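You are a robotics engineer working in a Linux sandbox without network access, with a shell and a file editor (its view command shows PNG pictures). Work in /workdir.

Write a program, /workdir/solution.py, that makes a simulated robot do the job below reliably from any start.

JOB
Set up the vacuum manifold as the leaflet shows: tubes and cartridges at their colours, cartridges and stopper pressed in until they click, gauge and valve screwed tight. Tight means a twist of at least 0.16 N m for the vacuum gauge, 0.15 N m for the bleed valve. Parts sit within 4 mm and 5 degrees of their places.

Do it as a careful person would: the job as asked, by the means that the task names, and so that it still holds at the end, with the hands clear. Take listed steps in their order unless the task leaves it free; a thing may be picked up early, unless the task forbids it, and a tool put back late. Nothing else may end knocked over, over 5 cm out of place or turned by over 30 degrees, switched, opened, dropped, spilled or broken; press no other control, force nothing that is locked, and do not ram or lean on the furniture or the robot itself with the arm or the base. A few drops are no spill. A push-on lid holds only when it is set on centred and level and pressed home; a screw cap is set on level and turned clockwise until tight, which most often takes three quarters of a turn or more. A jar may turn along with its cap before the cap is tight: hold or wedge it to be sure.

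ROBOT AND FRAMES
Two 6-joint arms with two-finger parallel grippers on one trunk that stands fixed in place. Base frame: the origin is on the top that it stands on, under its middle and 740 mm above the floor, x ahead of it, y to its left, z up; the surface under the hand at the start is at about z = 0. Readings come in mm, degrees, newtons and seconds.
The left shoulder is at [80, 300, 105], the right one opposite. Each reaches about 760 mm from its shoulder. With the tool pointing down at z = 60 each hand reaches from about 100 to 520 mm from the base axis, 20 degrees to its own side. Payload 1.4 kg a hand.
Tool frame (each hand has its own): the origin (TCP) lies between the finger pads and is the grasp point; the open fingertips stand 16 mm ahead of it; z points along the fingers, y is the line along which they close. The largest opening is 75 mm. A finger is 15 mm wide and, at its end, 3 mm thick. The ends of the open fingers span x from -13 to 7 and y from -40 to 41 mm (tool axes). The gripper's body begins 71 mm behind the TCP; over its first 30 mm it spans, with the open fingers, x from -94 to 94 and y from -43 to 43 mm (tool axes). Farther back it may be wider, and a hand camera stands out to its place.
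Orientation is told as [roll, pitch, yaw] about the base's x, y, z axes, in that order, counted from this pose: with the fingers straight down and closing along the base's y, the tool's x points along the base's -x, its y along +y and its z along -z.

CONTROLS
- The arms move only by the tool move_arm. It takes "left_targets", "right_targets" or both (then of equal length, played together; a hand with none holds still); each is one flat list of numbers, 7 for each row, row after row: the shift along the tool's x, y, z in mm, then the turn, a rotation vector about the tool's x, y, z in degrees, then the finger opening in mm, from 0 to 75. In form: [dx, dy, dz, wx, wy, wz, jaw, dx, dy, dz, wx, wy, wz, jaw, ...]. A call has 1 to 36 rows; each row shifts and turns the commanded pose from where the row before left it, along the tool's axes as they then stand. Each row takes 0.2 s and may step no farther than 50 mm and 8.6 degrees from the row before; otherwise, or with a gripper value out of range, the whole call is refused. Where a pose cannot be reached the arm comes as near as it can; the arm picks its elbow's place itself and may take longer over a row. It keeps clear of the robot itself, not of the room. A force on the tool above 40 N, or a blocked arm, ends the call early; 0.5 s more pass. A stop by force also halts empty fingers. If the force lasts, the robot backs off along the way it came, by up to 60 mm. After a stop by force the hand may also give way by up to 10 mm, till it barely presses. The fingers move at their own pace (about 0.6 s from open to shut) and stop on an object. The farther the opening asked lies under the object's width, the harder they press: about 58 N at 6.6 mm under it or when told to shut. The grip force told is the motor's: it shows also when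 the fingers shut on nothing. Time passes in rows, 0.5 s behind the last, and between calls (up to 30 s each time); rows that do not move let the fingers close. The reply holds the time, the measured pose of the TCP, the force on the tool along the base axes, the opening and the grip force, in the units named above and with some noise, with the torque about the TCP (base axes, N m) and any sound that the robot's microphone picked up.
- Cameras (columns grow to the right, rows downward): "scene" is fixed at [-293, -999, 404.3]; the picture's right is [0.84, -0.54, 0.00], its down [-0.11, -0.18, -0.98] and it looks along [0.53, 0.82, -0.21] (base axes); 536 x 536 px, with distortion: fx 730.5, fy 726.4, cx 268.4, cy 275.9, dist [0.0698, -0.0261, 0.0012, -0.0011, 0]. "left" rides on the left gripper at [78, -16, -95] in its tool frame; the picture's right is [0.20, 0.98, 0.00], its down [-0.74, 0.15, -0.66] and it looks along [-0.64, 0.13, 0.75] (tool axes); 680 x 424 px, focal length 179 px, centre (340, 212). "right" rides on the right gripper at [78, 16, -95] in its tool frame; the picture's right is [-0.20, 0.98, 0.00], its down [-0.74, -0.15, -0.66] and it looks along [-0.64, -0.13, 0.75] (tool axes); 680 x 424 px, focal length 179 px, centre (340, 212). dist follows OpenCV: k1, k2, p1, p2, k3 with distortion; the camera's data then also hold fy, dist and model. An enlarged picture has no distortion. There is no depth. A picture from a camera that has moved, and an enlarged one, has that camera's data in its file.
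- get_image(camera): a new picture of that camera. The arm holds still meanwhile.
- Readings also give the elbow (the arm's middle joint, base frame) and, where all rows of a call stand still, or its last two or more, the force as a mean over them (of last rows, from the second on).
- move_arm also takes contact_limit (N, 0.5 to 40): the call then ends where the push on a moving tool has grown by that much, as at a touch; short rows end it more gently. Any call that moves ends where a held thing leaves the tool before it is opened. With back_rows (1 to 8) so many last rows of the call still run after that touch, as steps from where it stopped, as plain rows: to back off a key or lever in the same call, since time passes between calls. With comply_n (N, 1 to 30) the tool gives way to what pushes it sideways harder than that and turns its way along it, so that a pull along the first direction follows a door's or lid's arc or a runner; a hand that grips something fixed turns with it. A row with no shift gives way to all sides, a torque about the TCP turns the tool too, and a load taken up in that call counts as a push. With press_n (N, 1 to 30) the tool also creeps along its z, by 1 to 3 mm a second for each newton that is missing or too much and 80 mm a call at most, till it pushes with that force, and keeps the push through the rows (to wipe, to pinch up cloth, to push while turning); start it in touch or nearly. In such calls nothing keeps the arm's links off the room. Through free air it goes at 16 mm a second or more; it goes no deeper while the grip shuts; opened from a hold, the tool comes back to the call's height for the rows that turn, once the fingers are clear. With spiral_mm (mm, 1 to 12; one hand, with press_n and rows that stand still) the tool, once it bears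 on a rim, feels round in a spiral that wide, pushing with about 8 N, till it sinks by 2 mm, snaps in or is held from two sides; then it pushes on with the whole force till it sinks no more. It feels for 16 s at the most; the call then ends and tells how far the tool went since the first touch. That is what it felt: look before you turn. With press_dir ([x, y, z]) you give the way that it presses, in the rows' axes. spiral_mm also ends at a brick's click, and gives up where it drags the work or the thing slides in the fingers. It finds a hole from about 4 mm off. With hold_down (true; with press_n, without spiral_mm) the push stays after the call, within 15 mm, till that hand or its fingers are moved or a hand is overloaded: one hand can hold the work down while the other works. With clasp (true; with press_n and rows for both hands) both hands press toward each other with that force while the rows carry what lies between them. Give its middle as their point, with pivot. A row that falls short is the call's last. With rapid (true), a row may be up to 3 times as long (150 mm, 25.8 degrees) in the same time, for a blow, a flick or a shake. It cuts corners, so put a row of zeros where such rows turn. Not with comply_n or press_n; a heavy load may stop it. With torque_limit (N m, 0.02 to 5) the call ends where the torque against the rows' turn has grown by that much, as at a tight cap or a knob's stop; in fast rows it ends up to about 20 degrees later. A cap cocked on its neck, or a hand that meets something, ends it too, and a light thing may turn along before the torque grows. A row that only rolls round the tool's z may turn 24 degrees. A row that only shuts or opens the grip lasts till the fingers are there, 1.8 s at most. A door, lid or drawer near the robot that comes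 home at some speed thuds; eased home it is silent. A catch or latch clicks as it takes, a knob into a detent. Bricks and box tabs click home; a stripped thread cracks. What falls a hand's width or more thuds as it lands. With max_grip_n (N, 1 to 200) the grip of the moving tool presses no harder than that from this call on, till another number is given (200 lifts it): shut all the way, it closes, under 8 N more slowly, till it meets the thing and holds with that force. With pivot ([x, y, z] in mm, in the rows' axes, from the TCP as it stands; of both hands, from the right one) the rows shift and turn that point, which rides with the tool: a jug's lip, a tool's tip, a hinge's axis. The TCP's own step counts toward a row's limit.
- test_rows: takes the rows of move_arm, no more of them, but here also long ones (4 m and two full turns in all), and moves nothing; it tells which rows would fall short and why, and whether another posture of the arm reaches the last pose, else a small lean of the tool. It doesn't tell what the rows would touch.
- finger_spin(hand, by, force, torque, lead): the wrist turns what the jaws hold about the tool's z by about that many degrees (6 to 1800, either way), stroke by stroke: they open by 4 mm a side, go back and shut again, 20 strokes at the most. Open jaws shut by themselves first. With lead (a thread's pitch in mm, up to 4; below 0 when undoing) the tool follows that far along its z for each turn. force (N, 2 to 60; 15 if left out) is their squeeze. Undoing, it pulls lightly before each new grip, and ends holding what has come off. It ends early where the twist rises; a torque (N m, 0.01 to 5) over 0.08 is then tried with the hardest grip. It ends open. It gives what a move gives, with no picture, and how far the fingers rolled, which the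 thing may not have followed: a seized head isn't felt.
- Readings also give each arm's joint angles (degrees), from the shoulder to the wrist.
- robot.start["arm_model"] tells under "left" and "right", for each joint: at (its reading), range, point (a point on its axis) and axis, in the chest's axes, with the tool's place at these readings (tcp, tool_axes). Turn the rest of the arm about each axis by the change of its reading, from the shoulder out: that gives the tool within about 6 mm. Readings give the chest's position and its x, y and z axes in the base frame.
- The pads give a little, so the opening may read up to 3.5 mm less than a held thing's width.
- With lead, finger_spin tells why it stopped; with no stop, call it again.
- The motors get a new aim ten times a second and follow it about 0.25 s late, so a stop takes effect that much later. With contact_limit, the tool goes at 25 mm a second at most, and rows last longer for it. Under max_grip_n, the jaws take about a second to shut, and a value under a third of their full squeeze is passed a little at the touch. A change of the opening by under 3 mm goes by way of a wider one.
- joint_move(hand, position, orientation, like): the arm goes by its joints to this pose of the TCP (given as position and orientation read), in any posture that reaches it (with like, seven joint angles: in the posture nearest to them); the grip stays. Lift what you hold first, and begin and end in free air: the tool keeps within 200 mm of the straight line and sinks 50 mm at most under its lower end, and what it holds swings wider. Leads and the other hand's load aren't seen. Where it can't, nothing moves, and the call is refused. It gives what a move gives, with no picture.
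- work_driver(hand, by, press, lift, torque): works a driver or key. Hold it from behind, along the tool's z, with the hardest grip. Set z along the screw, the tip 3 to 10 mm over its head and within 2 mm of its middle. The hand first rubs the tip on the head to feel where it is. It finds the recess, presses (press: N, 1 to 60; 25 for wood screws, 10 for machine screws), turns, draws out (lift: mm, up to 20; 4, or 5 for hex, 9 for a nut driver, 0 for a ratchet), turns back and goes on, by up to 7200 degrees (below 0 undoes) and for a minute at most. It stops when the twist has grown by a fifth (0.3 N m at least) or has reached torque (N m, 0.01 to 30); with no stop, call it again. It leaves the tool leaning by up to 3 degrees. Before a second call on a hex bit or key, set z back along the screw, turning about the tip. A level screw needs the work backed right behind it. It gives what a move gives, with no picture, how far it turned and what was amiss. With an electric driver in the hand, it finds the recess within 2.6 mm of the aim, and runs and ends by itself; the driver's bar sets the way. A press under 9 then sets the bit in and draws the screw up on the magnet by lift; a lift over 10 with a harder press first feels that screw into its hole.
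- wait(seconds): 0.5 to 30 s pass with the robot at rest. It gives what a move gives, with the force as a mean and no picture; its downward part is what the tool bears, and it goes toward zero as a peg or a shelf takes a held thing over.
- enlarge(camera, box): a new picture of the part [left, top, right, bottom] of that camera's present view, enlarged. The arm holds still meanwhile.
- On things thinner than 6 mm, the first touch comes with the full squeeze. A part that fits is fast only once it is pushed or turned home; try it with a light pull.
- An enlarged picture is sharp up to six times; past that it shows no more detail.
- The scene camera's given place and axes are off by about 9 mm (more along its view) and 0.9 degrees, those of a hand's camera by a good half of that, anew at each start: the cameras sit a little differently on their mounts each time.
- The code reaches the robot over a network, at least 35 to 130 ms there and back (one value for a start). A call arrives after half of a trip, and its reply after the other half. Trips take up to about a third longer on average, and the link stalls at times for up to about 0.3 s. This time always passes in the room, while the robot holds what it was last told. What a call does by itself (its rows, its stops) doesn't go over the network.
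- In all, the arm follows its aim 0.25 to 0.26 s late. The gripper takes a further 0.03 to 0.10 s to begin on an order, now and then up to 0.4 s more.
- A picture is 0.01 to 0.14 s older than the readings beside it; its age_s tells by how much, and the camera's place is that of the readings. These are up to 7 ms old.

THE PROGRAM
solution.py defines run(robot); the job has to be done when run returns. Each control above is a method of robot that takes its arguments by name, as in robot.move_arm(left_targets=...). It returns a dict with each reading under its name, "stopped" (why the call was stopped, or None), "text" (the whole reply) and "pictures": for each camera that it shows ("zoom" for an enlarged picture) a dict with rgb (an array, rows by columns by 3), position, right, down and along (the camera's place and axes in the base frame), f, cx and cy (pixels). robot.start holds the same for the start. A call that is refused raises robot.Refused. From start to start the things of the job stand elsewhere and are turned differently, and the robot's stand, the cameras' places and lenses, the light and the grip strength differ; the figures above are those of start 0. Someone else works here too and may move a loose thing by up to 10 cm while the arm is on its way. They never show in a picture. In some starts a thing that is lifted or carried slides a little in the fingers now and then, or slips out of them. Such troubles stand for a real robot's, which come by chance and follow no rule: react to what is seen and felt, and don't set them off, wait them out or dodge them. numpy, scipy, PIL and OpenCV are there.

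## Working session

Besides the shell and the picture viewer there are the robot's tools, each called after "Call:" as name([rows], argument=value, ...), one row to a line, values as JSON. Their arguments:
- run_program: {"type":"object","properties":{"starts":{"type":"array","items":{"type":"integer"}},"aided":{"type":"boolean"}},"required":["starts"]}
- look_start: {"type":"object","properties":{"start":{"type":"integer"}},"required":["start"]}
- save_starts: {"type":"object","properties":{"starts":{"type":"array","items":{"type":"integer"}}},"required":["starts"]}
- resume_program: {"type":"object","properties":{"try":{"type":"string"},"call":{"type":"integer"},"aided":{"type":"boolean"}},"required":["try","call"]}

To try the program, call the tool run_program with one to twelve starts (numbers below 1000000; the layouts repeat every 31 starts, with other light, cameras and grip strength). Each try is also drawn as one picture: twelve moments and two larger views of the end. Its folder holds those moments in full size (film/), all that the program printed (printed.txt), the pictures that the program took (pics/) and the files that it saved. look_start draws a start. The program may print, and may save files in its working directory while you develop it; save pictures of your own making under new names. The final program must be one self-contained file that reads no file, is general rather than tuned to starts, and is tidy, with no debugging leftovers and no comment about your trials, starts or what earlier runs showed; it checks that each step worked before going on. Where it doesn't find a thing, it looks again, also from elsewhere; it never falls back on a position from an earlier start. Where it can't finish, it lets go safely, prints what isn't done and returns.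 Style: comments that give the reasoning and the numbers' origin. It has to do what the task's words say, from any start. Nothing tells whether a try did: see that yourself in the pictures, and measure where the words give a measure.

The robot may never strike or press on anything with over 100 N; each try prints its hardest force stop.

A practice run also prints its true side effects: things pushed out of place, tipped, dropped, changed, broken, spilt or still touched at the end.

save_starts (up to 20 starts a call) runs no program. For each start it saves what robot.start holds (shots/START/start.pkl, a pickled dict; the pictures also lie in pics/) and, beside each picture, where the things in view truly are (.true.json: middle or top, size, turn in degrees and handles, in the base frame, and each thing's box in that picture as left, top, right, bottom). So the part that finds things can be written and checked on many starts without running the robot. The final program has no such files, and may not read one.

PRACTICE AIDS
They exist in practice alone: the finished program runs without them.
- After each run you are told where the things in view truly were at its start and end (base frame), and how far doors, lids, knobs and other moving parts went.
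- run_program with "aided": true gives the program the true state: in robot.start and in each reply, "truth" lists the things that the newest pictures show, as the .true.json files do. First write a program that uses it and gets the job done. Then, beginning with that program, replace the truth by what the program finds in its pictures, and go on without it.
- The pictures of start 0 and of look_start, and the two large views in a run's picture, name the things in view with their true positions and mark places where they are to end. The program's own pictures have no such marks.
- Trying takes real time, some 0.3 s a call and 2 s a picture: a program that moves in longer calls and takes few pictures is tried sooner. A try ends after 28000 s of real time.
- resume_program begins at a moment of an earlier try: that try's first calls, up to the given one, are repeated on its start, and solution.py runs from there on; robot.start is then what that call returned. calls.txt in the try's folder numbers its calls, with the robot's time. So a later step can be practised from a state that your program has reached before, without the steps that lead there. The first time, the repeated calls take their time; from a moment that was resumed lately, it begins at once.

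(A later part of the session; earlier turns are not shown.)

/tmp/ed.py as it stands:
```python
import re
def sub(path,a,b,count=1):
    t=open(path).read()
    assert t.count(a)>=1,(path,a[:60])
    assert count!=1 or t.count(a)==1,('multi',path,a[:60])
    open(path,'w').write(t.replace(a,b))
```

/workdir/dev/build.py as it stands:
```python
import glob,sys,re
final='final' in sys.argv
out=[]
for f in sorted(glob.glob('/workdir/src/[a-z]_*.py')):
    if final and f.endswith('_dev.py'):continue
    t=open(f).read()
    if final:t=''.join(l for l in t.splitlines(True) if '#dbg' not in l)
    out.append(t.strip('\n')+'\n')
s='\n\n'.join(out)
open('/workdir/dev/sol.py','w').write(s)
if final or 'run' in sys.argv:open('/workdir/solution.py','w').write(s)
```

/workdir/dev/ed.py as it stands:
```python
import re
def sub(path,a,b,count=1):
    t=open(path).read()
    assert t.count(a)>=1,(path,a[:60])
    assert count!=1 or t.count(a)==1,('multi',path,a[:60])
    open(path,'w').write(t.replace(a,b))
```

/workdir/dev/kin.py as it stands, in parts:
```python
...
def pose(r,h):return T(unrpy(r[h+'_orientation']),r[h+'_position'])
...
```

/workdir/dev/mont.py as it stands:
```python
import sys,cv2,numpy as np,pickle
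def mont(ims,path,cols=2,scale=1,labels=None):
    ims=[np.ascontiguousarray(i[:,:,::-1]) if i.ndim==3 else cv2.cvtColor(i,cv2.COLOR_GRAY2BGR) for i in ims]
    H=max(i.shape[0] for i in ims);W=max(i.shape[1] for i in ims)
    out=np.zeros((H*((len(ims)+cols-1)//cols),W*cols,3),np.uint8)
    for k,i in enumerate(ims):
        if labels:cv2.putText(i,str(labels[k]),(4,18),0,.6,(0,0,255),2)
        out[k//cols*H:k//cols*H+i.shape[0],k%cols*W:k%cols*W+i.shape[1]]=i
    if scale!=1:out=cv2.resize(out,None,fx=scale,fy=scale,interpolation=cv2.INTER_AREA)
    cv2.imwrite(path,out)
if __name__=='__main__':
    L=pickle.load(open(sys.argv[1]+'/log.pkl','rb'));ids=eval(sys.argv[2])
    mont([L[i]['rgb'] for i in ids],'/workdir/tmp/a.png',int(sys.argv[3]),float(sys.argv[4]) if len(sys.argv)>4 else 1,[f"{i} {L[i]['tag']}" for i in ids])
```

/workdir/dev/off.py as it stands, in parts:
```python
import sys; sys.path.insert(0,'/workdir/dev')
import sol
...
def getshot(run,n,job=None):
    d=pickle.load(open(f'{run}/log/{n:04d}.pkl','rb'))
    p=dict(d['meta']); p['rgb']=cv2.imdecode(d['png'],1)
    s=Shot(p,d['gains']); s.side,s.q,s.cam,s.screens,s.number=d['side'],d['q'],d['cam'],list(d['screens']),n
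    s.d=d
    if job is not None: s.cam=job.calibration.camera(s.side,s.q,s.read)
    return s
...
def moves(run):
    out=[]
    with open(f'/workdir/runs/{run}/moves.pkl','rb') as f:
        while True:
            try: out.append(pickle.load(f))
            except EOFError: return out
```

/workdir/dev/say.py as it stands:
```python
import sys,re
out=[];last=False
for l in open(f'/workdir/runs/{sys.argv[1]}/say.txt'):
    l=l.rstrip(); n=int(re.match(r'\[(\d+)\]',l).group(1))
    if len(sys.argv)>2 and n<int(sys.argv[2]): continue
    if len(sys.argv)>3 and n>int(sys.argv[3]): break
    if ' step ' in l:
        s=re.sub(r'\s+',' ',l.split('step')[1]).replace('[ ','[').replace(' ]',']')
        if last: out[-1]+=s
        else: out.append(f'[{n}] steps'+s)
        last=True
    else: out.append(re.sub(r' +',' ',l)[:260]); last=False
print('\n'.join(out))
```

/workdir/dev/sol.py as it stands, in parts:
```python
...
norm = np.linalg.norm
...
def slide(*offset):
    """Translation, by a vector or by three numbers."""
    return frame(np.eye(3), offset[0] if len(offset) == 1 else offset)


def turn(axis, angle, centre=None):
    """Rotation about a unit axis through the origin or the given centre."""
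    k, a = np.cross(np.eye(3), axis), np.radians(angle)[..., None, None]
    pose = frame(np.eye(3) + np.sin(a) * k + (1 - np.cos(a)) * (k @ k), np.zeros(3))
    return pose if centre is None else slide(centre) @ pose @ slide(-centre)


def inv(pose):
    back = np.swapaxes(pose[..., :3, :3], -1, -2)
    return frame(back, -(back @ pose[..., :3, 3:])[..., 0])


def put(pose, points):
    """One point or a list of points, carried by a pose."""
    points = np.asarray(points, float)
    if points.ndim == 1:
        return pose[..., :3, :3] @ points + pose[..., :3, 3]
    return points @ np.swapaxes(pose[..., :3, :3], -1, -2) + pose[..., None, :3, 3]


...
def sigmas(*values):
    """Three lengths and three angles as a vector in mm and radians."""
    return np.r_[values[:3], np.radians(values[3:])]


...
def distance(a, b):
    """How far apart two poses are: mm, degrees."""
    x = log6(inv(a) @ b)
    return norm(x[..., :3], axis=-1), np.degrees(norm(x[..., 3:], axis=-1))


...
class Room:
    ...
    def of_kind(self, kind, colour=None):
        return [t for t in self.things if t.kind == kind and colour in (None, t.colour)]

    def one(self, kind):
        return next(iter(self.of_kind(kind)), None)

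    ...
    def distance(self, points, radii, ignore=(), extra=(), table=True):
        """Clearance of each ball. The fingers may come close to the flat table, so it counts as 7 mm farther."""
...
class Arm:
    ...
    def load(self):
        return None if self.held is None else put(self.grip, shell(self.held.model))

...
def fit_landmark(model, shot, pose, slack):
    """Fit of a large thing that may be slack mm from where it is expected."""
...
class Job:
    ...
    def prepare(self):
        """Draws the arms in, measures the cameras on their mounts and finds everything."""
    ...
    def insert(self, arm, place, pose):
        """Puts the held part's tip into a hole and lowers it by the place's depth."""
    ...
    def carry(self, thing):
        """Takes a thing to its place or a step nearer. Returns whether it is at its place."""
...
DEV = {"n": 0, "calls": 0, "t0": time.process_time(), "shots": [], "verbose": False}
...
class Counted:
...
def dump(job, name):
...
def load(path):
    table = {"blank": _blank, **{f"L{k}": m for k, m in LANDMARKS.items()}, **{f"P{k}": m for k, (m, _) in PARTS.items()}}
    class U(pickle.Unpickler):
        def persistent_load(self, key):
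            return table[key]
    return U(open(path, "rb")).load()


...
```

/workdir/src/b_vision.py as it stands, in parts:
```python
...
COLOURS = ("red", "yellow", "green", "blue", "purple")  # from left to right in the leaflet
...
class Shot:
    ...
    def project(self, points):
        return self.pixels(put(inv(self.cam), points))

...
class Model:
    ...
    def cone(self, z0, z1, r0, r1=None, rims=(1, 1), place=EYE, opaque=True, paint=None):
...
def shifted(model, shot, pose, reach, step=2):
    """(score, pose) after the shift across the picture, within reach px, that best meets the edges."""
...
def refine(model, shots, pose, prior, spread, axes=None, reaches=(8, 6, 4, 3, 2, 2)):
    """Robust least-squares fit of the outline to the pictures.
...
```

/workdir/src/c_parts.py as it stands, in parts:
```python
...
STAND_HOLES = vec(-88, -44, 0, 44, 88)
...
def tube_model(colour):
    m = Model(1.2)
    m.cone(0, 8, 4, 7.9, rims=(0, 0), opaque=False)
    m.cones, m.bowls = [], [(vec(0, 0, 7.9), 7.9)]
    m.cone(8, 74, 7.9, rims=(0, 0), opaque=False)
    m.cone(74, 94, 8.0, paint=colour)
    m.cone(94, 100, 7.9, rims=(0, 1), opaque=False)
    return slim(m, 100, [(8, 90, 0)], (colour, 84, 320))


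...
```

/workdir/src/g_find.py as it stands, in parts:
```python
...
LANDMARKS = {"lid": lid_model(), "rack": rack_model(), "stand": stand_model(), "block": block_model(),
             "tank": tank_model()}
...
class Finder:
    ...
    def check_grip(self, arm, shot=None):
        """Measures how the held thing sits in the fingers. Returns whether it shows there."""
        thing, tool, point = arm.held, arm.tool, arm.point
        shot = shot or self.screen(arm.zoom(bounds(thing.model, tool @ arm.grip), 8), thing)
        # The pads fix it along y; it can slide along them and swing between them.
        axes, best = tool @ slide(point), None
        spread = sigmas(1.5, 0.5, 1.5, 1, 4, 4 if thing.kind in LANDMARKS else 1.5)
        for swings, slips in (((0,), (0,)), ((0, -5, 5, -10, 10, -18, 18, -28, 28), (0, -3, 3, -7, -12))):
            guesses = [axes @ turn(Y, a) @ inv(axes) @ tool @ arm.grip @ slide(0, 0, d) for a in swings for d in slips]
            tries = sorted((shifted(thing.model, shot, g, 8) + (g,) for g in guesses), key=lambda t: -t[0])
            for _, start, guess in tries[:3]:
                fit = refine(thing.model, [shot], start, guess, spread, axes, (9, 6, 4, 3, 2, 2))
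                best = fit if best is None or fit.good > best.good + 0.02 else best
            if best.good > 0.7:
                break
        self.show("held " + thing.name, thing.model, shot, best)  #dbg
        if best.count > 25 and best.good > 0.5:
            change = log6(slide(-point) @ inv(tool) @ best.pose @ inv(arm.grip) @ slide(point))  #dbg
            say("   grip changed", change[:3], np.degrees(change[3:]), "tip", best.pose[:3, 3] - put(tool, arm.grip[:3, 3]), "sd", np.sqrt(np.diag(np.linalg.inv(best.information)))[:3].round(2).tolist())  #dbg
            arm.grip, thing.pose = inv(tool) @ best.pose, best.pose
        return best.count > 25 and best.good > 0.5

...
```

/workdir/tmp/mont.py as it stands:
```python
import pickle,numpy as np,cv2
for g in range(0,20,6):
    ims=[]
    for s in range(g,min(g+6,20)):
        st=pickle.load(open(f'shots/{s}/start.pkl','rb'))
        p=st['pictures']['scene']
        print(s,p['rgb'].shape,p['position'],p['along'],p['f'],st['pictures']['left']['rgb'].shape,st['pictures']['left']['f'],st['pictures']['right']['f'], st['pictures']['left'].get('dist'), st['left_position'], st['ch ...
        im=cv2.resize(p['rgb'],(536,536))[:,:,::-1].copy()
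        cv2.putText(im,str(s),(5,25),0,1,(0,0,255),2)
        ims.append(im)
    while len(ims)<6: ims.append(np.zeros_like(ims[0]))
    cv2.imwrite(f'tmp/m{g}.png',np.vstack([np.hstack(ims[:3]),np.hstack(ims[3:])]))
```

View /tmp/w/m.png

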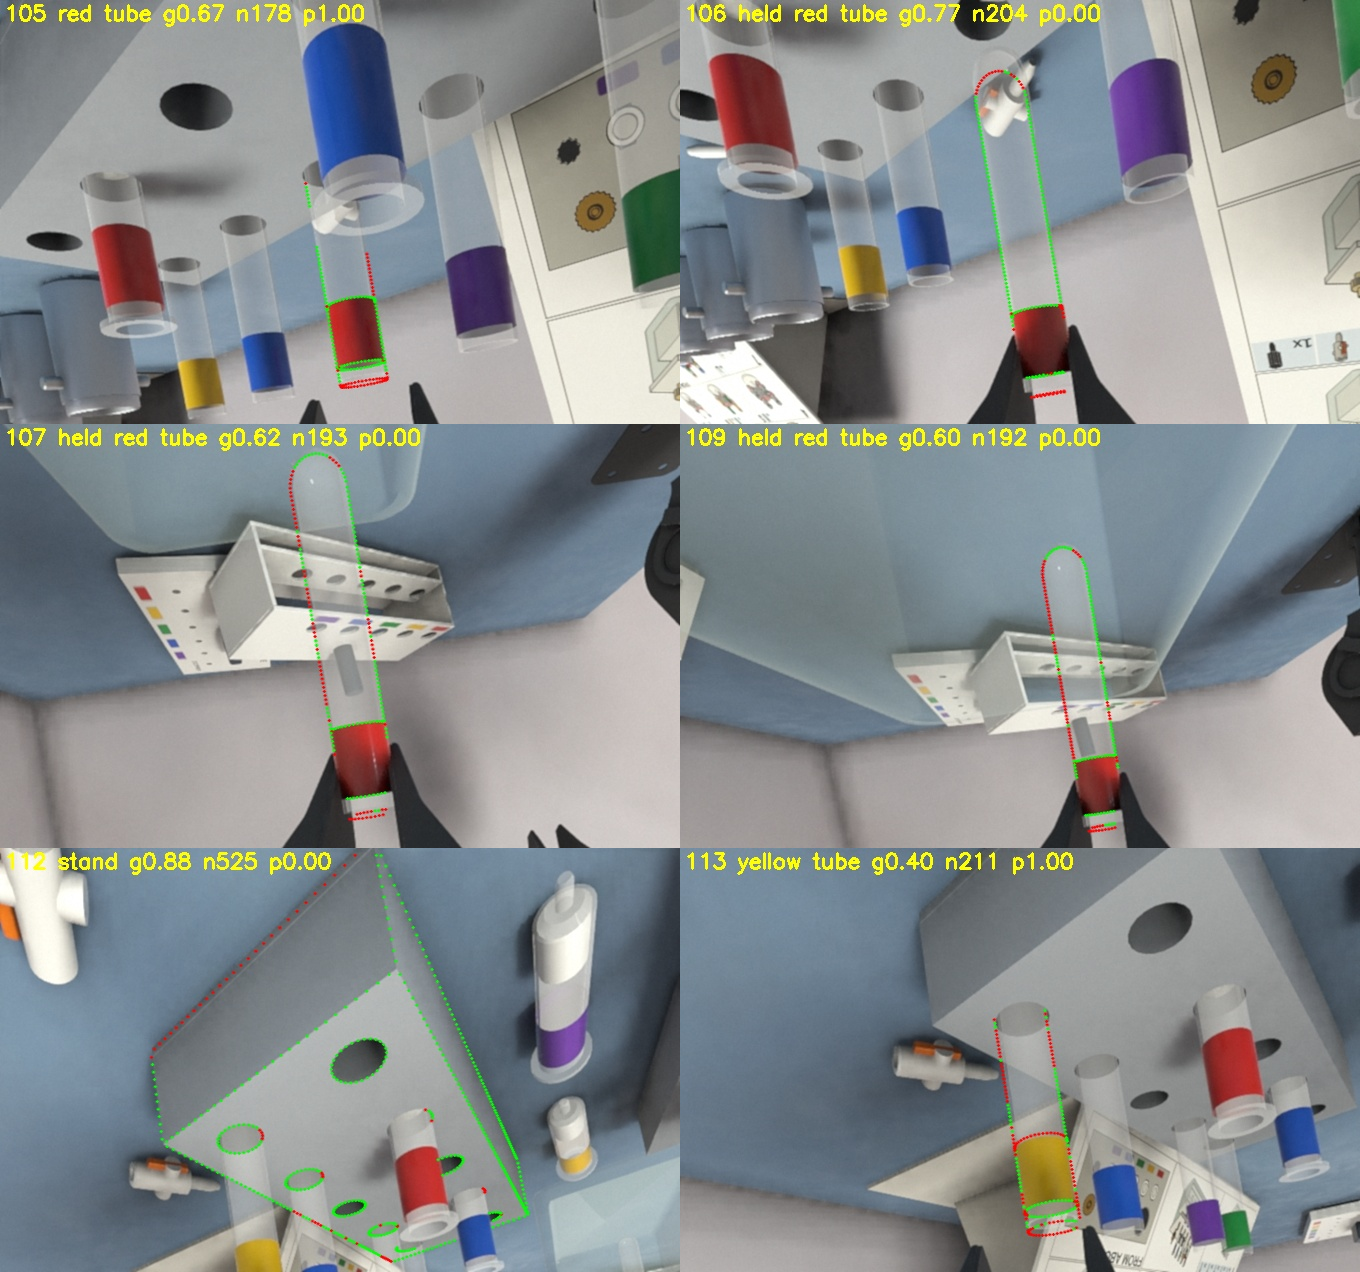

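```bash
cd /workdir; cat > /tmp/a.py <<'E'
import sys; sys.path.insert(0,'/workdir/dev')
from off import *
np.set_printoptions(precision=2)
def scan(run,n,xs,y,r,zs):
    job=load(f'runs/{run}/end.pkl' if run>'014' else f'runs/{run}/found.pkl')[0]
    s=getshot(f'runs/{run}',n,job); st=job.room.one('stand')
    f=fit_landmark(st.model,s,st.pose,0); f=fit_landmark(st.model,s,f.pose,0)
    for x in xs:
        P=f.pose@slide(x,y,0); e=put(inv(P),s.cam[:3,3]); a=math.atan2(e[1],e[0])+np.linspace(-.7,.7,15)
        prof=np.array([cv2.remap(s.image,*[s.project(put(P,np.c_[r*np.cos(a),r*np.sin(a),0*a+z])).astype('f')[None,:,k] for k in (0,1)],cv2.INTER_LINEAR)[0].mean(0) for z in zs])
        g=norm(np.gradient(prof,axis=0),axis=1); pk=[k for k in range(1,len(g)-1) if g[k]>=g[k-1] and g[k]>g[k+1] and g[k]>1.2]
        print(run,n,round(f.good,2),x,[(round(zs[k]-4,1),round(float(g[k]),1)) for k in pk])
zs=np.arange(70,110,.25)
scan('013_start10',78,STAND_HOLES,24,7.95,zs)
scan('013_start0',98,STAND_HOLES,24,7.95,zs)
scan('016_start10',113,STAND_HOLES[2:],24,7.95,zs)
scan('016_start10',105,STAND_HOLES[:],24,7.95,zs)
E
python3 /tmp/a.py | sed 's/np.float64//g'
```

```text
013_start10 78 0.88 -88.0 [((66.2), 1.5), ((67.0), 1.4), ((74.2), 14.0), ((93.5), 12.5), ((99.0), 6.4)]
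013_start10 78 0.88 -44.0 [((67.0), 1.4), ((74.2), 11.3), ((93.5), 9.6), ((99.2), 5.5)]
013_start10 78 0.88 0.0 [((67.0), 1.4), ((68.0), 1.5), ((74.5), 11.9), ((93.5), 11.9), ((99.2), 5.2)]
013_start10 78 0.88 44.0 [((74.5), 11.3), ((93.5), 10.8), ((99.5), 5.2)]
013_start10 78 0.88 88.0 [((68.5), 4.1), ((69.8), 5.2), ((71.0), 5.9), ((75.0), 5.3), ((93.5), 6.0), ((99.5), 4.9)]
013_start0 98 0.85 -88.0 [((67.0), 1.5), ((74.0), 12.5), ((93.5), 11.7), ((99.2), 6.5)]
013_start0 98 0.85 -44.0 [((66.8), 1.6), ((67.5), 1.5), ((74.0), 10.2), ((93.8), 9.1), ((99.2), 5.1)]
013_start0 98 0.85 0.0 [((67.2), 1.8), ((74.5), 11.8), ((93.5), 11.1), ((99.2), 5.3)]
013_start0 98 0.85 44.0 [((74.2), 10.6), ((93.5), 9.7), ((99.5), 5.3)]
013_start0 98 0.85 88.0 [((74.2), 7.9), ((75.0), 7.4), ((93.5), 5.3), ((99.5), 4.5)]
016_start10 113 0.86 0.0 [((67.5), 5.4), ((69.5), 6.3), ((73.0), 3.5), ((74.8), 1.8), ((77.2), 1.7), ((79.2), 2.1), ((80.5), 1.7), ((86.2), 1.6), ((88.2), 1.2), ((89.0), 1.2), ((90.2), 2.2), ((91.8), 1.6), ((92.8), 2.7), ((95.0), 4.7), ((96.5), 2.0), ((97.5), 3.5), ((99.2), 4.6), ((102.2), 3.6), ((104.2), 1.3)]
016_start10 113 0.86 44.0 [((66.8), 1.3), ((69.5), 1.4), ((74.0), 33.1), ((93.8), 23.5), ((97.0), 16.4), ((98.2), 7.0), ((100.0), 7.2), ((102.8), 7.8), ((104.8), 7.9)]
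016_start10 113 0.86 88.0 [((66.8), 5.5), ((69.5), 1.7), ((70.5), 1.8), ((71.2), 1.7), ((74.0), 25.1), ((79.0), 1.3), ((83.2), 1.2), ((93.5), 22.1), ((97.5), 15.5), ((98.5), 5.3), ((100.2), 2.2), ((101.0), 5.5), ((102.0), 3.6), ((103.5), 2.3), ((105.2), 2.6)]
016_start10 105 0.88 -88.0 [((70.0), 2.7), ((70.8), 3.1), ((74.2), 50.3), ((83.5), 1.3), ((84.2), 1.3), ((94.0), 24.3), ((96.2), 26.6), ((97.2), 11.6), ((98.5), 9.1), ((100.2), 2.7), ((101.5), 1.4), ((102.2), 1.4)]
016_start10 105 0.88 -44.0 [((74.2), 49.9), ((94.0), 28.6), ((96.2), 33.2), ((97.8), 3.7), ((98.5), 4.7), ((99.2), 2.4), ((100.0), 2.8)]
016_start10 105 0.88 0.0 [((74.2), 42.9), ((94.0), 21.4), ((95.8), 33.4), ((97.8), 3.0), ((98.5), 1.4), ((99.2), 2.0)]
016_start10 105 0.88 44.0 [((72.8), 1.3), ((74.2), 37.5), ((94.0), 14.4), ((95.5), 32.2), ((97.8), 2.8), ((99.0), 1.6)]
016_start10 105 0.88 88.0 [((74.2), 23.8), ((94.2), 9.8), ((95.2), 19.3), ((97.5), 1.9), ((102.5), 47.7)]
```

```bash
cd /workdir; cat > /tmp/e.py <<'E'
import sys; sys.path.insert(0,'/workdir/dev')
from ed import sub
G='/workdir/src/g_find.py'
t=open(G).read()
a=t.index("        axes, best = tool @ slide(point), None"); b=t.index('        self.show("held "')
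t=t[:a]+'''        axes, fits = tool @ slide(point), []
        spread = sigmas(1.5, 0.5, 1.5, 1, 3, 4 if thing.kind in LANDMARKS else 1.5)
        for swings, slips, count in (((0, -2.5, 2.5, -5, 5), (0,), 5),
                                     ((0, -5, 5, -10, 10, -16, 16, -24, 24, -33, 33), (0, 3, -3, -7, -12), 4)):
            guesses = [axes @ turn(Y, a) @ inv(axes) @ tool @ arm.grip @ slide(0, 0, d) for a in swings for d in slips]
            tries = sorted((shifted(thing.model, shot, g, 8) + (g,) for g in guesses), key=lambda t: -t[0])
            fits += [refine(thing.model, [shot], start, guess, spread, axes, (6, 4, 3, 2, 2))
                     for _, start, guess in tries[:count]]
            best = max(fits, key=lambda f: f.good - 0.003 * sum(distance(f.pose, tool @ arm.grip)))
            if best.good > 0.7:
                break
'''+t[b:]
open(G,'w').write(t)
sub('/workdir/src/c_parts.py',"m.cone(94, 100, 7.9,","m.cone(94, 99.4, 7.9,")
E
python3 /tmp/e.py
cat > src/z_dev.py <<'E'
def resume(robot, path):
    job, DEV["calls"], DEV["n"] = load(path)
    job.robot = Counted(robot)
    for a in job.arms:
        a.robot = job.robot
    return job


def go(job, thing):
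    for _ in range(3):
        if job.carry(thing) is not False:
            return


def run(robot):
    job = Job(Counted(robot))
    DEV["once"] = True
    try:
        job.prepare()
        dump(job, "found")
        go(job, job.room.one("rack"))
        for c in COLOURS:
            go(job, job.room.of_kind("tube", c)[0])
        go(job, job.room.one("lid"))
        dump(job, "lid")
    except Trouble as e:
        print("TROUBLE", e)
    finally:
        dump(job, "end")
E
python3 dev/build.py run
```

```text
(no output)
```

Call:
run_program(starts=[0,9,15])

```text
start 0: the program ran to its end; ended at 303 s after 186 calls; force stops 0; side effects: vm rack is still touched; picture: runs/017_start0/film.png
truly, at the start (base frame, mm): collection rack middle [262.0, 383.0, 53.0], turned 164.0 degrees; manifold lid middle [505.0, 549.0, 22.0], turned -128.0 degrees; red collection tube middle [465.0, -123.0, 54.0], turned -88.0 degrees; stopcock middle [482.0, 124.0, 6.0], turned 168.0 degrees; yellow collection tube middle [467.0, -211.0, 54.0], turned -88.0 degrees; green collection tube middle [462.0, -35.0, 54.0], turned -88.0 degrees; stopcock middle [546.0, -252.0, 6.0], turned -108.0 degrees; blue collection tube middle [466.0, -167.0, 54.0], turned -88.0 degrees; stopcock middle [139.0, 120.0, 6.0], turned -85.0 degrees; purple collection tube middle [463.0, -79.0, 54.0], turned -88.0 degrees; stopcock middle [277.0, -309.0, 6.0], turned -55.0 degrees; red cartridge middle [418.0, -169.0, 42.0], turned 92.0 degrees; yellow cartridge middle [484.0, 32.0, 9.0], turned -110.0 degrees; green cartridge middle [369.0, -304.0, 9.0], turned -113.0 degrees; blue cartridge middle [415.0, -81.0, 42.0], turned 92.0 degrees; purple cartridge middle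 [417.0, -125.0, 42.0], turned 92.0 degrees
truly, at the end (base frame, mm): collection rack middle [327.0, 161.0, 162.0], turned -90.0 degrees; manifold lid middle [505.0, 549.0, 22.0], turned -128.0 degrees; red collection tube middle [465.0, -123.0, 54.0], turned -88.0 degrees; stopcock middle [482.0, 124.0, 6.0], turned 168.0 degrees; yellow collection tube middle [467.0, -211.0, 54.0], turned -88.0 degrees; green collection tube middle [462.0, -35.0, 54.0], turned -88.0 degrees; stopcock middle [546.0, -252.0, 6.0], turned -108.0 degrees; blue collection tube middle [466.0, -167.0, 54.0], turned -88.0 degrees; stopcock middle [139.0, 120.0, 6.0], turned -85.0 degrees; purple collection tube middle [463.0, -79.0, 54.0], turned -88.0 degrees; stopcock middle [277.0, -309.0, 6.0], turned -55.0 degrees; red cartridge middle [418.0, -169.0, 42.0], turned 92.0 degrees; yellow cartridge middle [484.0, 32.0, 9.0], turned -110.0 degrees; green cartridge middle [369.0, -304.0, 9.0], turned -113.0 degrees; blue cartridge middle [415.0, -81.0, 42.0], turned 92.0 degrees; purple cartridge middle [417.0, -125.0, 42.0], turned 92.0 degrees
missing [('gauge', None), ('valve', None)] []
CHECKPOINT found call 145 cpu 32
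TROUBLE not in
CHECKPOINT end call 186 cpu 35

start 9: the program ran to its end; ended at 284 s after 170 calls; force stops 0; side effects: vm rack is still touched; picture: runs/017_start9/film.png
truly, at the start (base frame, mm): collection rack middle [210.0, 521.0, 53.0], turned -90.0 degrees; manifold lid middle [478.0, 547.0, 22.0], turned -167.0 degrees; red collection tube middle [494.0, -68.0, 54.0], turned -94.0 degrees; stopcock middle [209.0, 344.0, 6.0], turned 81.0 degrees; yellow collection tube middle [488.0, -156.0, 54.0], turned -94.0 degrees; stopcock middle [461.0, 176.0, 6.0], turned 134.0 degrees; green collection tube middle [501.0, 19.0, 54.0], turned -94.0 degrees; stopcock middle [111.0, -189.0, 6.0], turned -151.0 degrees; blue collection tube middle [491.0, -112.0, 54.0], turned -94.0 degrees; stopcock middle [176.0, 24.0, 6.0], turned -121.0 degrees; purple collection tube middle [497.0, -25.0, 54.0], turned -94.0 degrees; stopcock middle [448.0, 123.0, 6.0], turned -135.0 degrees; red cartridge middle [443.0, -109.0, 42.0], turned 86.0 degrees; yellow cartridge middle [420.0, 23.0, 9.0], turned -3.0 degrees; green cartridge middle [366.0, -239.0, 9.0], turned 39.0 degrees; blue cartridge middle [450.0, -21.0, 42.0], turned 86.0 degrees
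truly, at the end (base frame, mm): collection rack middle [328.0, 209.0, 69.0], turned -90.0 degrees; manifold lid middle [478.0, 547.0, 22.0], turned -167.0 degrees; red collection tube middle [494.0, -68.0, 54.0], turned -94.0 degrees; stopcock middle [209.0, 344.0, 6.0], turned 81.0 degrees; yellow collection tube middle [488.0, -156.0, 54.0], turned -94.0 degrees; stopcock middle [461.0, 176.0, 6.0], turned 134.0 degrees; green collection tube middle [501.0, 19.0, 54.0], turned -94.0 degrees; stopcock middle [111.0, -189.0, 6.0], turned -151.0 degrees; blue collection tube middle [491.0, -112.0, 54.0], turned -94.0 degrees; stopcock middle [176.0, 24.0, 6.0], turned -121.0 degrees; purple collection tube middle [497.0, -25.0, 54.0], turned -94.0 degrees; stopcock middle [448.0, 123.0, 6.0], turned -135.0 degrees; red cartridge middle [443.0, -109.0, 42.0], turned 86.0 degrees; yellow cartridge middle [420.0, 23.0, 9.0], turned -3.0 degrees; green cartridge middle [366.0, -239.0, 9.0], turned 39.0 degrees; blue cartridge middle [450.0, -21.0, 42.0], turned 86.0 degrees
CHECKPOINT found call 139 cpu 29
TROUBLE not in
CHECKPOINT end call 170 cpu 31

start 15: the program ran to its end; ended at 536 s after 338 calls; force stops 0; side effects: none; picture: runs/017_start15/film.png
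truly, at the start (base frame, mm): collection rack middle [103.0, 644.0, 53.0], turned -42.0 degrees; manifold lid middle [383.0, 911.0, 22.0], turned -16.0 degrees; red collection tube middle [399.0, 282.0, 54.0], turned -90.0 degrees; stopcock middle [177.0, 409.0, 6.0], turned 110.0 degrees; yellow collection tube middle [399.0, 194.0, 54.0], turned -90.0 degrees; stopcock middle [219.0, 97.0, 6.0], turned -17.0 degrees; green collection tube middle [400.0, 370.0, 54.0], turned -90.0 degrees; stopcock middle [563.0, 272.0, 6.0], turned 167.0 degrees; blue collection tube middle [399.0, 238.0, 54.0], turned -90.0 degrees; stopcock middle [1.0, 465.0, 6.0], turned -133.0 degrees; purple collection tube middle [400.0, 326.0, 54.0], turned -90.0 degrees; stopcock middle [138.0, 309.0, 6.0], turned -164.0 degrees; red cartridge middle [313.0, 220.0, 9.0], turned 6.0 degrees; yellow cartridge middle [314.0, 375.0, 9.0], turned 152.0 degrees; green cartridge middle [323.0, 112.0, 9.0], turned -73.0 degrees; blue cartridge middle [285.0, 354.0, 9.0], turned -2.0 degrees
truly, at the end (base frame, mm): collection rack middle [279.0, 559.0, 61.0], turned -90.0 degrees; manifold lid middle [383.0, 911.0, 22.0], turned -16.0 degrees; red collection tube middle [263.0, 652.0, 117.0], turned 71.0 degrees; stopcock middle [177.0, 409.0, 6.0], turned 110.0 degrees; yellow collection tube middle [260.0, 610.0, 61.0], turned -40.0 degrees; stopcock middle [219.0, 97.0, 6.0], turned -17.0 degrees; green collection tube middle [261.0, 575.0, 61.0], turned -161.0 degrees; stopcock middle [563.0, 272.0, 6.0], turned 167.0 degrees; blue collection tube middle [260.0, 542.0, 61.0], turned 61.0 degrees; stopcock middle [1.0, 465.0, 6.0], turned -133.0 degrees; purple collection tube middle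 [260.0, 507.0, 61.0], turned -160.0 degrees; stopcock middle [138.0, 309.0, 6.0], turned -164.0 degrees; red cartridge middle [313.0, 220.0, 9.0], turned 6.0 degrees; yellow cartridge middle [314.0, 375.0, 9.0], turned 152.0 degrees; green cartridge middle [323.0, 112.0, 9.0], turned -73.0 degrees; blue cartridge middle [285.0, 354.0, 9.0], turned -2.0 degrees
CHECKPOINT found call 154 cpu 31
TROUBLE no grip takes the lid to its place
CHECKPOINT end call 338 cpu 47
```

```bash
cd /workdir; python3 dev/say.py 017_start0 145; python3 dev/say.py 017_start9 139; python3 dev/say.py 017_start15 154 | cut -c1-200 | grep -v "fit .* stand\|residual" | head -90
```

```text
[145] fit 99 ('gauge', None) g0.22 n350 p1.00 [140.5 71.5 21.2]
[145] plan rack 7.0 hops 2 left slant 10 w 17.3
[148] fit 100 rack g0.89 n620 p0.00 [263. 385.8 -1. ]
[148] residual 1.3
[149] steps [-1.9 0. 0.6] [1.1 0. -0.1] [0.4 0.8 -0.2] [-0.3 0.2 -0.2] [0.2 0.6 -0.2]
[154] closed 16.9 of 17.3 grip 58.1
[156] fit 101 held rack g0.89 n477 p0.00 [265.2 386. 12. ]
[156] grip changed [-0. -0.1 -0.8] [-0.3 -0.3 0.3] tip [0.5 0.4 0.9] sd [0.11, 0.24, 0.14]
[158] fit 102 held rack g0.88 n482 p0.00 [106.3 563.4 12.7]
[158] grip changed [0.2 0.2 0.5] [ 0.2 0.2 -0.1] tip [ 0.3 -0.3 -0.6] sd [0.12, 0.25, 0.16]
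[159] steps [1.5 1.5 -1.3] [1.6 0.3 -0.8] [0.4 0.2 0.9] [-0.5 -0.4 -0.1]
[165] fit 103 rack g0.93 n607 p0.00 [104. 561.7 -1.6]
[165] residual 3.1
[165] seen True [ 0.9 -0.3 -0.7]
[165] plan rack 0.8 hops 1 left slant 30 w 17.3
[167] fit 104 rack g0.92 n625 p0.00 [103.3 561.3 -0.9]
[167] residual 1.5
[168] steps [-0.2 2.3 1.1] [1.1 0.4 -1.4] [0.3 -1. -0.1] [1.2 0.8 0.4] [0.3 -0.5 0.5]
[173] closed 17.0 of 17.3 grip 58.1
[175] fit 105 held rack g0.91 n587 p0.00 [104.7 561.4 11. ]
[175] grip changed [-0.5 0.1 0.5] [ 0.2 -0.2 0.2] tip [ 0.9 0.6 -0.2] sd [0.06, 0.08, 0.06]
[176] command off [5. 2. 1.3]
[177] fit 106 held rack g0.93 n588 p0.00 [327.2 166.2 130.8]
[177] grip changed [ 0. -0.2 -0.1] [ 0.1 -0. 0. ] tip [ 0. -0.2 0.1] sd [0.06, 0.08, 0.07]
[178] steps [-0.7 -0.5 0.4] [-0.6 0.6 -0.4] [0.1 0.7 -0.3] [0.3 -0.4 -0.3] [4.3 -1.9 2.2] [4.6 -1.6 2.2] [3.9 -1.6 2.7] [1.6 0.1 3.3] [1.7 0.6 2.6]
[139] fit 92 ('gauge', None) g0.84 n359 p1.00 [151.6 -24.4 51.6]
[139] plan rack 0.8 hops 1 left slant 30 w 17.3
[140] command off [ 3.8 -1.5 0. ]
[141] command off [-0.4 3.7 0.1]
[142] fit 93 rack g0.93 n626 p0.00 [222.3 519.1 -0.6]
[142] residual 2.7
[143] steps [-0.2 -2.7 0.3] [-0.7 -1.2 0.8] [0.3 -0.4 -0.8] [0.3 -0.5 -0.2] [0.7 -0.1 0.9]
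[148] closed 17.1 of 17.3 grip 60.0
[150] fit 94 held rack g0.95 n589 p0.00 [220.4 519.4 10.3]
[150] grip changed [ 0.7 0.1 -0.6] [-0.1 -0.3 0.2] tip [-0.5 0.4 0. ] sd [0.06, 0.08, 0.06]
[151] command off [ 2.9 -1.9 -1.1]
[152] fit 95 held rack g0.88 n589 p0.00 [333.5 207.2 133.3]
[152] grip changed [ 0.2 -0.1 -0.1] [ 0.1 -0. 0. ] tip [-0.1 -0.2 -0. ] sd [0.06, 0.09, 0.07]
[153] steps [-0.2 1.1 -1.6] [-0.2 0.7 0.7] [0.4 0.2 0.2] [0.1 0.3 0.1] [2.3 -1.8 0.6] [2.7 -2.7 1.2] [3.2 -2.2 1.4] [0.9 -1.7 2.] [-0. -0.7 2.2] [-0.1 -1.3 1.] [-0.1 -1.4 0.8] [0.2 -0.9 1.2] [-0.3 -1.4 0.9] [-0. -1.5 0.8] [0.4 -0.7 0.4] [0.4 -1.4 0.6] [0.2 -1.5 1.3] [0.3 -0.9 2.3]
[154] fit 98 ('stopcock', None) g0.86 n224 p1.00 [ 21.6 449.6 5.8]
[154] plan rack 1.0 hops 1 left slant 30 w 17.3
[157] fit 99 rack g0.92 n598 p0.00 [106. 643.5 -0.1]
[158] steps [-1.8 -1.6 2.4] [-1.1 0.2 -0.8] [-0.2 0.3 0.7] [0.9 -0.8 -0.9] [-0.3 -0.7 0.5]
[163] closed 17.2 of 17.3 grip 53.1
[165] fit 100 held rack g0.90 n547 p0.00 [103.9 643.3 11.9]
[165] grip changed [0.9 0.2 0.2] [-0.2 -0.2 0.1] tip [-0.7 -0.1 -0.6] sd [0.06, 0.12, 0.06]
[166] command off [ 2.6 0.1 -2.4]
[167] fit 101 held rack g0.91 n548 p0.00 [276.2 557. 135.3]
[167] grip changed [-0.2 -0.3 -0.2] [ 0. -0.1 0.1] tip [ 0.3 -0.2 0.2] sd [0.07, 0.14, 0.07]
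[168] steps [-2.8 -1. -1.7] [-0.9 0.5 0.1] [0.5 0.5 0.8] [-0.3 -0.8 0.7] [3.5 3.2 1.3] [4.6 2.4 1.4] [3.5 1.8 1.3] [1.5 -0.4 0.8] [0.4 -1.6 1.6] [0.8 -1.1 0.9] [1.2 -0.9 0.1] [1.9 -1.1 -0.] [1.7 -2. 0
[189] fit 102 rack g0.95 n581 p0.00 [279.1 558.2 7.3]
[189] seen True [ 0.1 -0.4 -0.5]
[189] plan red tube 1.7 hops 1 left slant 37.5 w 15.8
[192] fit 104 red tube g0.78 n215 p1.00 [398.6 279.4 4.5]
[192] moved by [-0.1 0. -0.5] tilt 0.4
[193] steps [0.8 1.4 1.9] [-0.4 -1.3 -0.1] [-0.8 -0.4 -0.9] [0.3 0.2 0.1] [0.2 -0.5 0.2]
[198] closed 14.9 of 15.8 grip 16.1
[200] fit 105 held red tube g0.81 n210 p0.00 [398. 281. 50.2]
[200] grip changed [-0.1 0.1 -1.2] [ 0.1 0.5 -0.2] tip [-1.1 0.9 1. ] sd [0.28, 0.08, 0.13]
[202] fit 106 held red tube g0.78 n210 p0.00 [261.3 644.7 126.1]
[202] grip changed [0.3 0. 0.1] [ 0.1 0. -0.2] tip [ 0.3 -0.1 -0.2] sd [0.22, 0.09, 0.13]
[203] fit 107 rack g0.99 n107 p0.00 [279.1 558.9 5.8]
[203] seat seen False
[205] steps [1. -0.1 0.] [-0.4 -0.7 0.4]
[207] fit 108 held red tube g0.81 n207 p0.00 [257.6 649.9 76.3]
[207] grip changed [-1.1 0.4 1.4] [-0.4 -4. 0.8] tip [-2.9 7.5 -0.3] sd [0.49, 0.14, 0.24]
[207] fit 108 aim rack g0.86 n166 p0.00 [279.4 557.6 7.5]
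[207] aim changed [ 0.3 -0.9 0. ]
[208] steps [1.5 2. 1.6] [0.2 1.1 1.3] [0.9 -0.8 -0.] [-1. 4. 3.]
[211] BLOCKED
[212] steps [-1.9 1.3 -0.4]
[213] spiral [ 2.8 6.2 54.1]
[216] fit 109 rack g0.98 n407 p0.00 [280. 556.6 7.3]
[217] fit 110 red tube g0.26 n170 p0.00 [262.5 643. 11. ]
[217] seen False [ 0.6 0.5 -1.5]
[217] plan yellow tube 1.3 hops 1 left slant 37.5 w 15.8
[221] fit 112 yellow tube g0.82 n217 p1.00 [397.2 192.2 5.5]
[221] moved by [-0.6 0.4 0.1] tilt 0.2
[222] steps [0.9 0.4 0.4] [0.6 -0.9 2.] [1.1 0.9 -0.2] [0.2 0.3 0.] [0.2 -0.2 0.7]
[227] closed 14.9 of 15.8 grip 15.9
[229] fit 113 held yellow tube g0.77 n209 p0.00 [395.9 188.8 48. ]
[229] grip changed [-0.3 -0.2 1.4] [ 0. 1.7 -0. ] tip [-0.9 -1.3 -0.9] sd [0.18, 0.09, 0.12]
[230] command off [-3.2 -0.8 -3.2]
[231] fit 114 held yellow tube g0.84 n209 p0.00 [261.7 612.8 130.3]
[231] grip changed [-0.3 0.4 0.3] [ 0.2 -1.3 -0.4] tip [-0.2 2.4 0. ] sd [0.23, 0.09, 0.14]
[232] fit 115 rack g0.93 n155 p0.00 [279.8 557.8 6.3]
[232] seat seen False
[234] steps [-1.6 -3.4 -1.6] [-0.4 -0.3 -0.6]
[236] fit 116 held yellow tube g0.78 n208 p0.00 [261.2 608.6 75.5]
[236] grip changed [-0.1 0.1 0. ] [ 0.1 -0. -0.3] tip [0.3 0.2 0. ] sd [0.33, 0.15, 0.2]
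[236] fit 116 aim rack g0.82 n234 p0.00 [279. 558.2 7.3]
[236] aim changed [-1.1 0.5 -0.2]
[237] steps [1. -0.6 0.2] [-0.6 0.3 -0.1] [0.5 -0.4 0.4] [0.1 0.2 1.4] [0.6 0.2 1.7] [0.8 -0.2 0.6] [0.3 -0. -0.1] [0.7 -0.2 1.2] [0.9 -0.4 0.6] [0.9 -0.5 1.5]
[249] fit 117 rack g0.80 n368 p0.00 [280.1 557.2 7.4]
[250] fit 118 yellow tube g0.74 n176 p1.00 [261.5 608.6 12.4]
[250] moved by [-0.3 0.1 2.4] tilt 0.0
[250] seen True [ 1.3 -0.6 0.9]
[250] plan green tube 4.8 hops 1 left slant 52.5 w 15.8
[251] command off [ 2. -1. -2.4]
[253] fit 120 green tube g0.72 n169 p1.00 [398.5 368.3 5. ]
[253] moved by [-1.5 0.4 -0.1] tilt 0.4
[254] steps [0.4 1. 1.2] [-0.1 1.1 0.6] [-0.3 -0.1 0.] [-0.2 -0.9 0.7] [0.3 0. 0.7]
[259] closed 14.9 of 15.8 grip 16.1
[261] fit 121 held green tube g0.88 n157 p0.00 [399.1 365.1 47.4]
[261] grip changed [-0.8 0.2 0. ] [ 0.2 1.7 -0.4] tip [-0.3 -2.2 0.7] sd [0.33, 0.12, 0.1]
[263] fit 122 held green tube g0.71 n194 p0.00 [260.7 575.7 125.4]
[263] grip changed [-0.6 0.1 1.5] [-0. 1. 0.] tip [ 0.1 0.1 -0.4] sd [0.23, 0.09, 0.06]
[264] fit 123 rack g0.94 n169 p0.00 [279.9 557.6 6.6]
[264] seat seen False
[266] steps [-0.6 1. 0.1] [-0.2 -0.1 -0.7]
[268] fit 124 held green tube g0.76 n194 p0.00 [261.2 574.4 75.3]
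[268] grip changed [0. 0.1 0.1] [ 0. 0. -0.1] tip [ 0. -0. -0.1] sd [0.3, 0.1, 0.09]
[268] fit 124 aim rack g0.93 n469 p0.00 [280. 557.6 7.5]
[268] aim changed [-0.1 0.4 -0.1]
[269] steps [-0.1 -0.4 0.7] [0.2 -0.6 0.1] [0.2 -0.1 0.8] [1.8 -0.7 2.4]
[272] BLOCKED
[273] steps [1.7 0.3 -0.4]
[274] [442s l press10 spira4] F [0.4 2.4 3.3] T [-0.03, 0.11, 0.03] e [ 4.2 0.4 -50.4] [-0.4 -0.8 -0.6] w 14.9 the left tool went since the first touch: [3.3, 0.0, -48.2] | stopped in row 5 (left hand
[274] spiral [ 6.4 -1.8 -6.7]
[277] fit 125 rack g0.80 n601 p0.00 [279.8 558.3 7.8]
[278] fit 126 green tube g0.63 n213 p0.13 [261.3 574.4 12.4]
[278] seen False [ -0. -0.1 -15.9]
[278] plan blue tube 1.6 hops 1 left slant 37.5 w 15.8
[279] command off [ 3. -2.3 1.1]
[281] fit 128 blue tube g0.76 n216 p0.93 [398.4 235.9 4.7]
[281] moved by [ 0.2 0.3 -0.6] tilt 0.4
[282] steps [0.4 0.9 -0.1] [0.1 0.3 -0.1] [0.3 -0.6 -0.3] [0.9 0. 0.2] [0.8 0.2 0.]
[287] closed 14.9 of 15.8 grip 15.7
[289] fit 129 held blue tube g0.85 n209 p0.00 [400.5 238.1 49. ]
```

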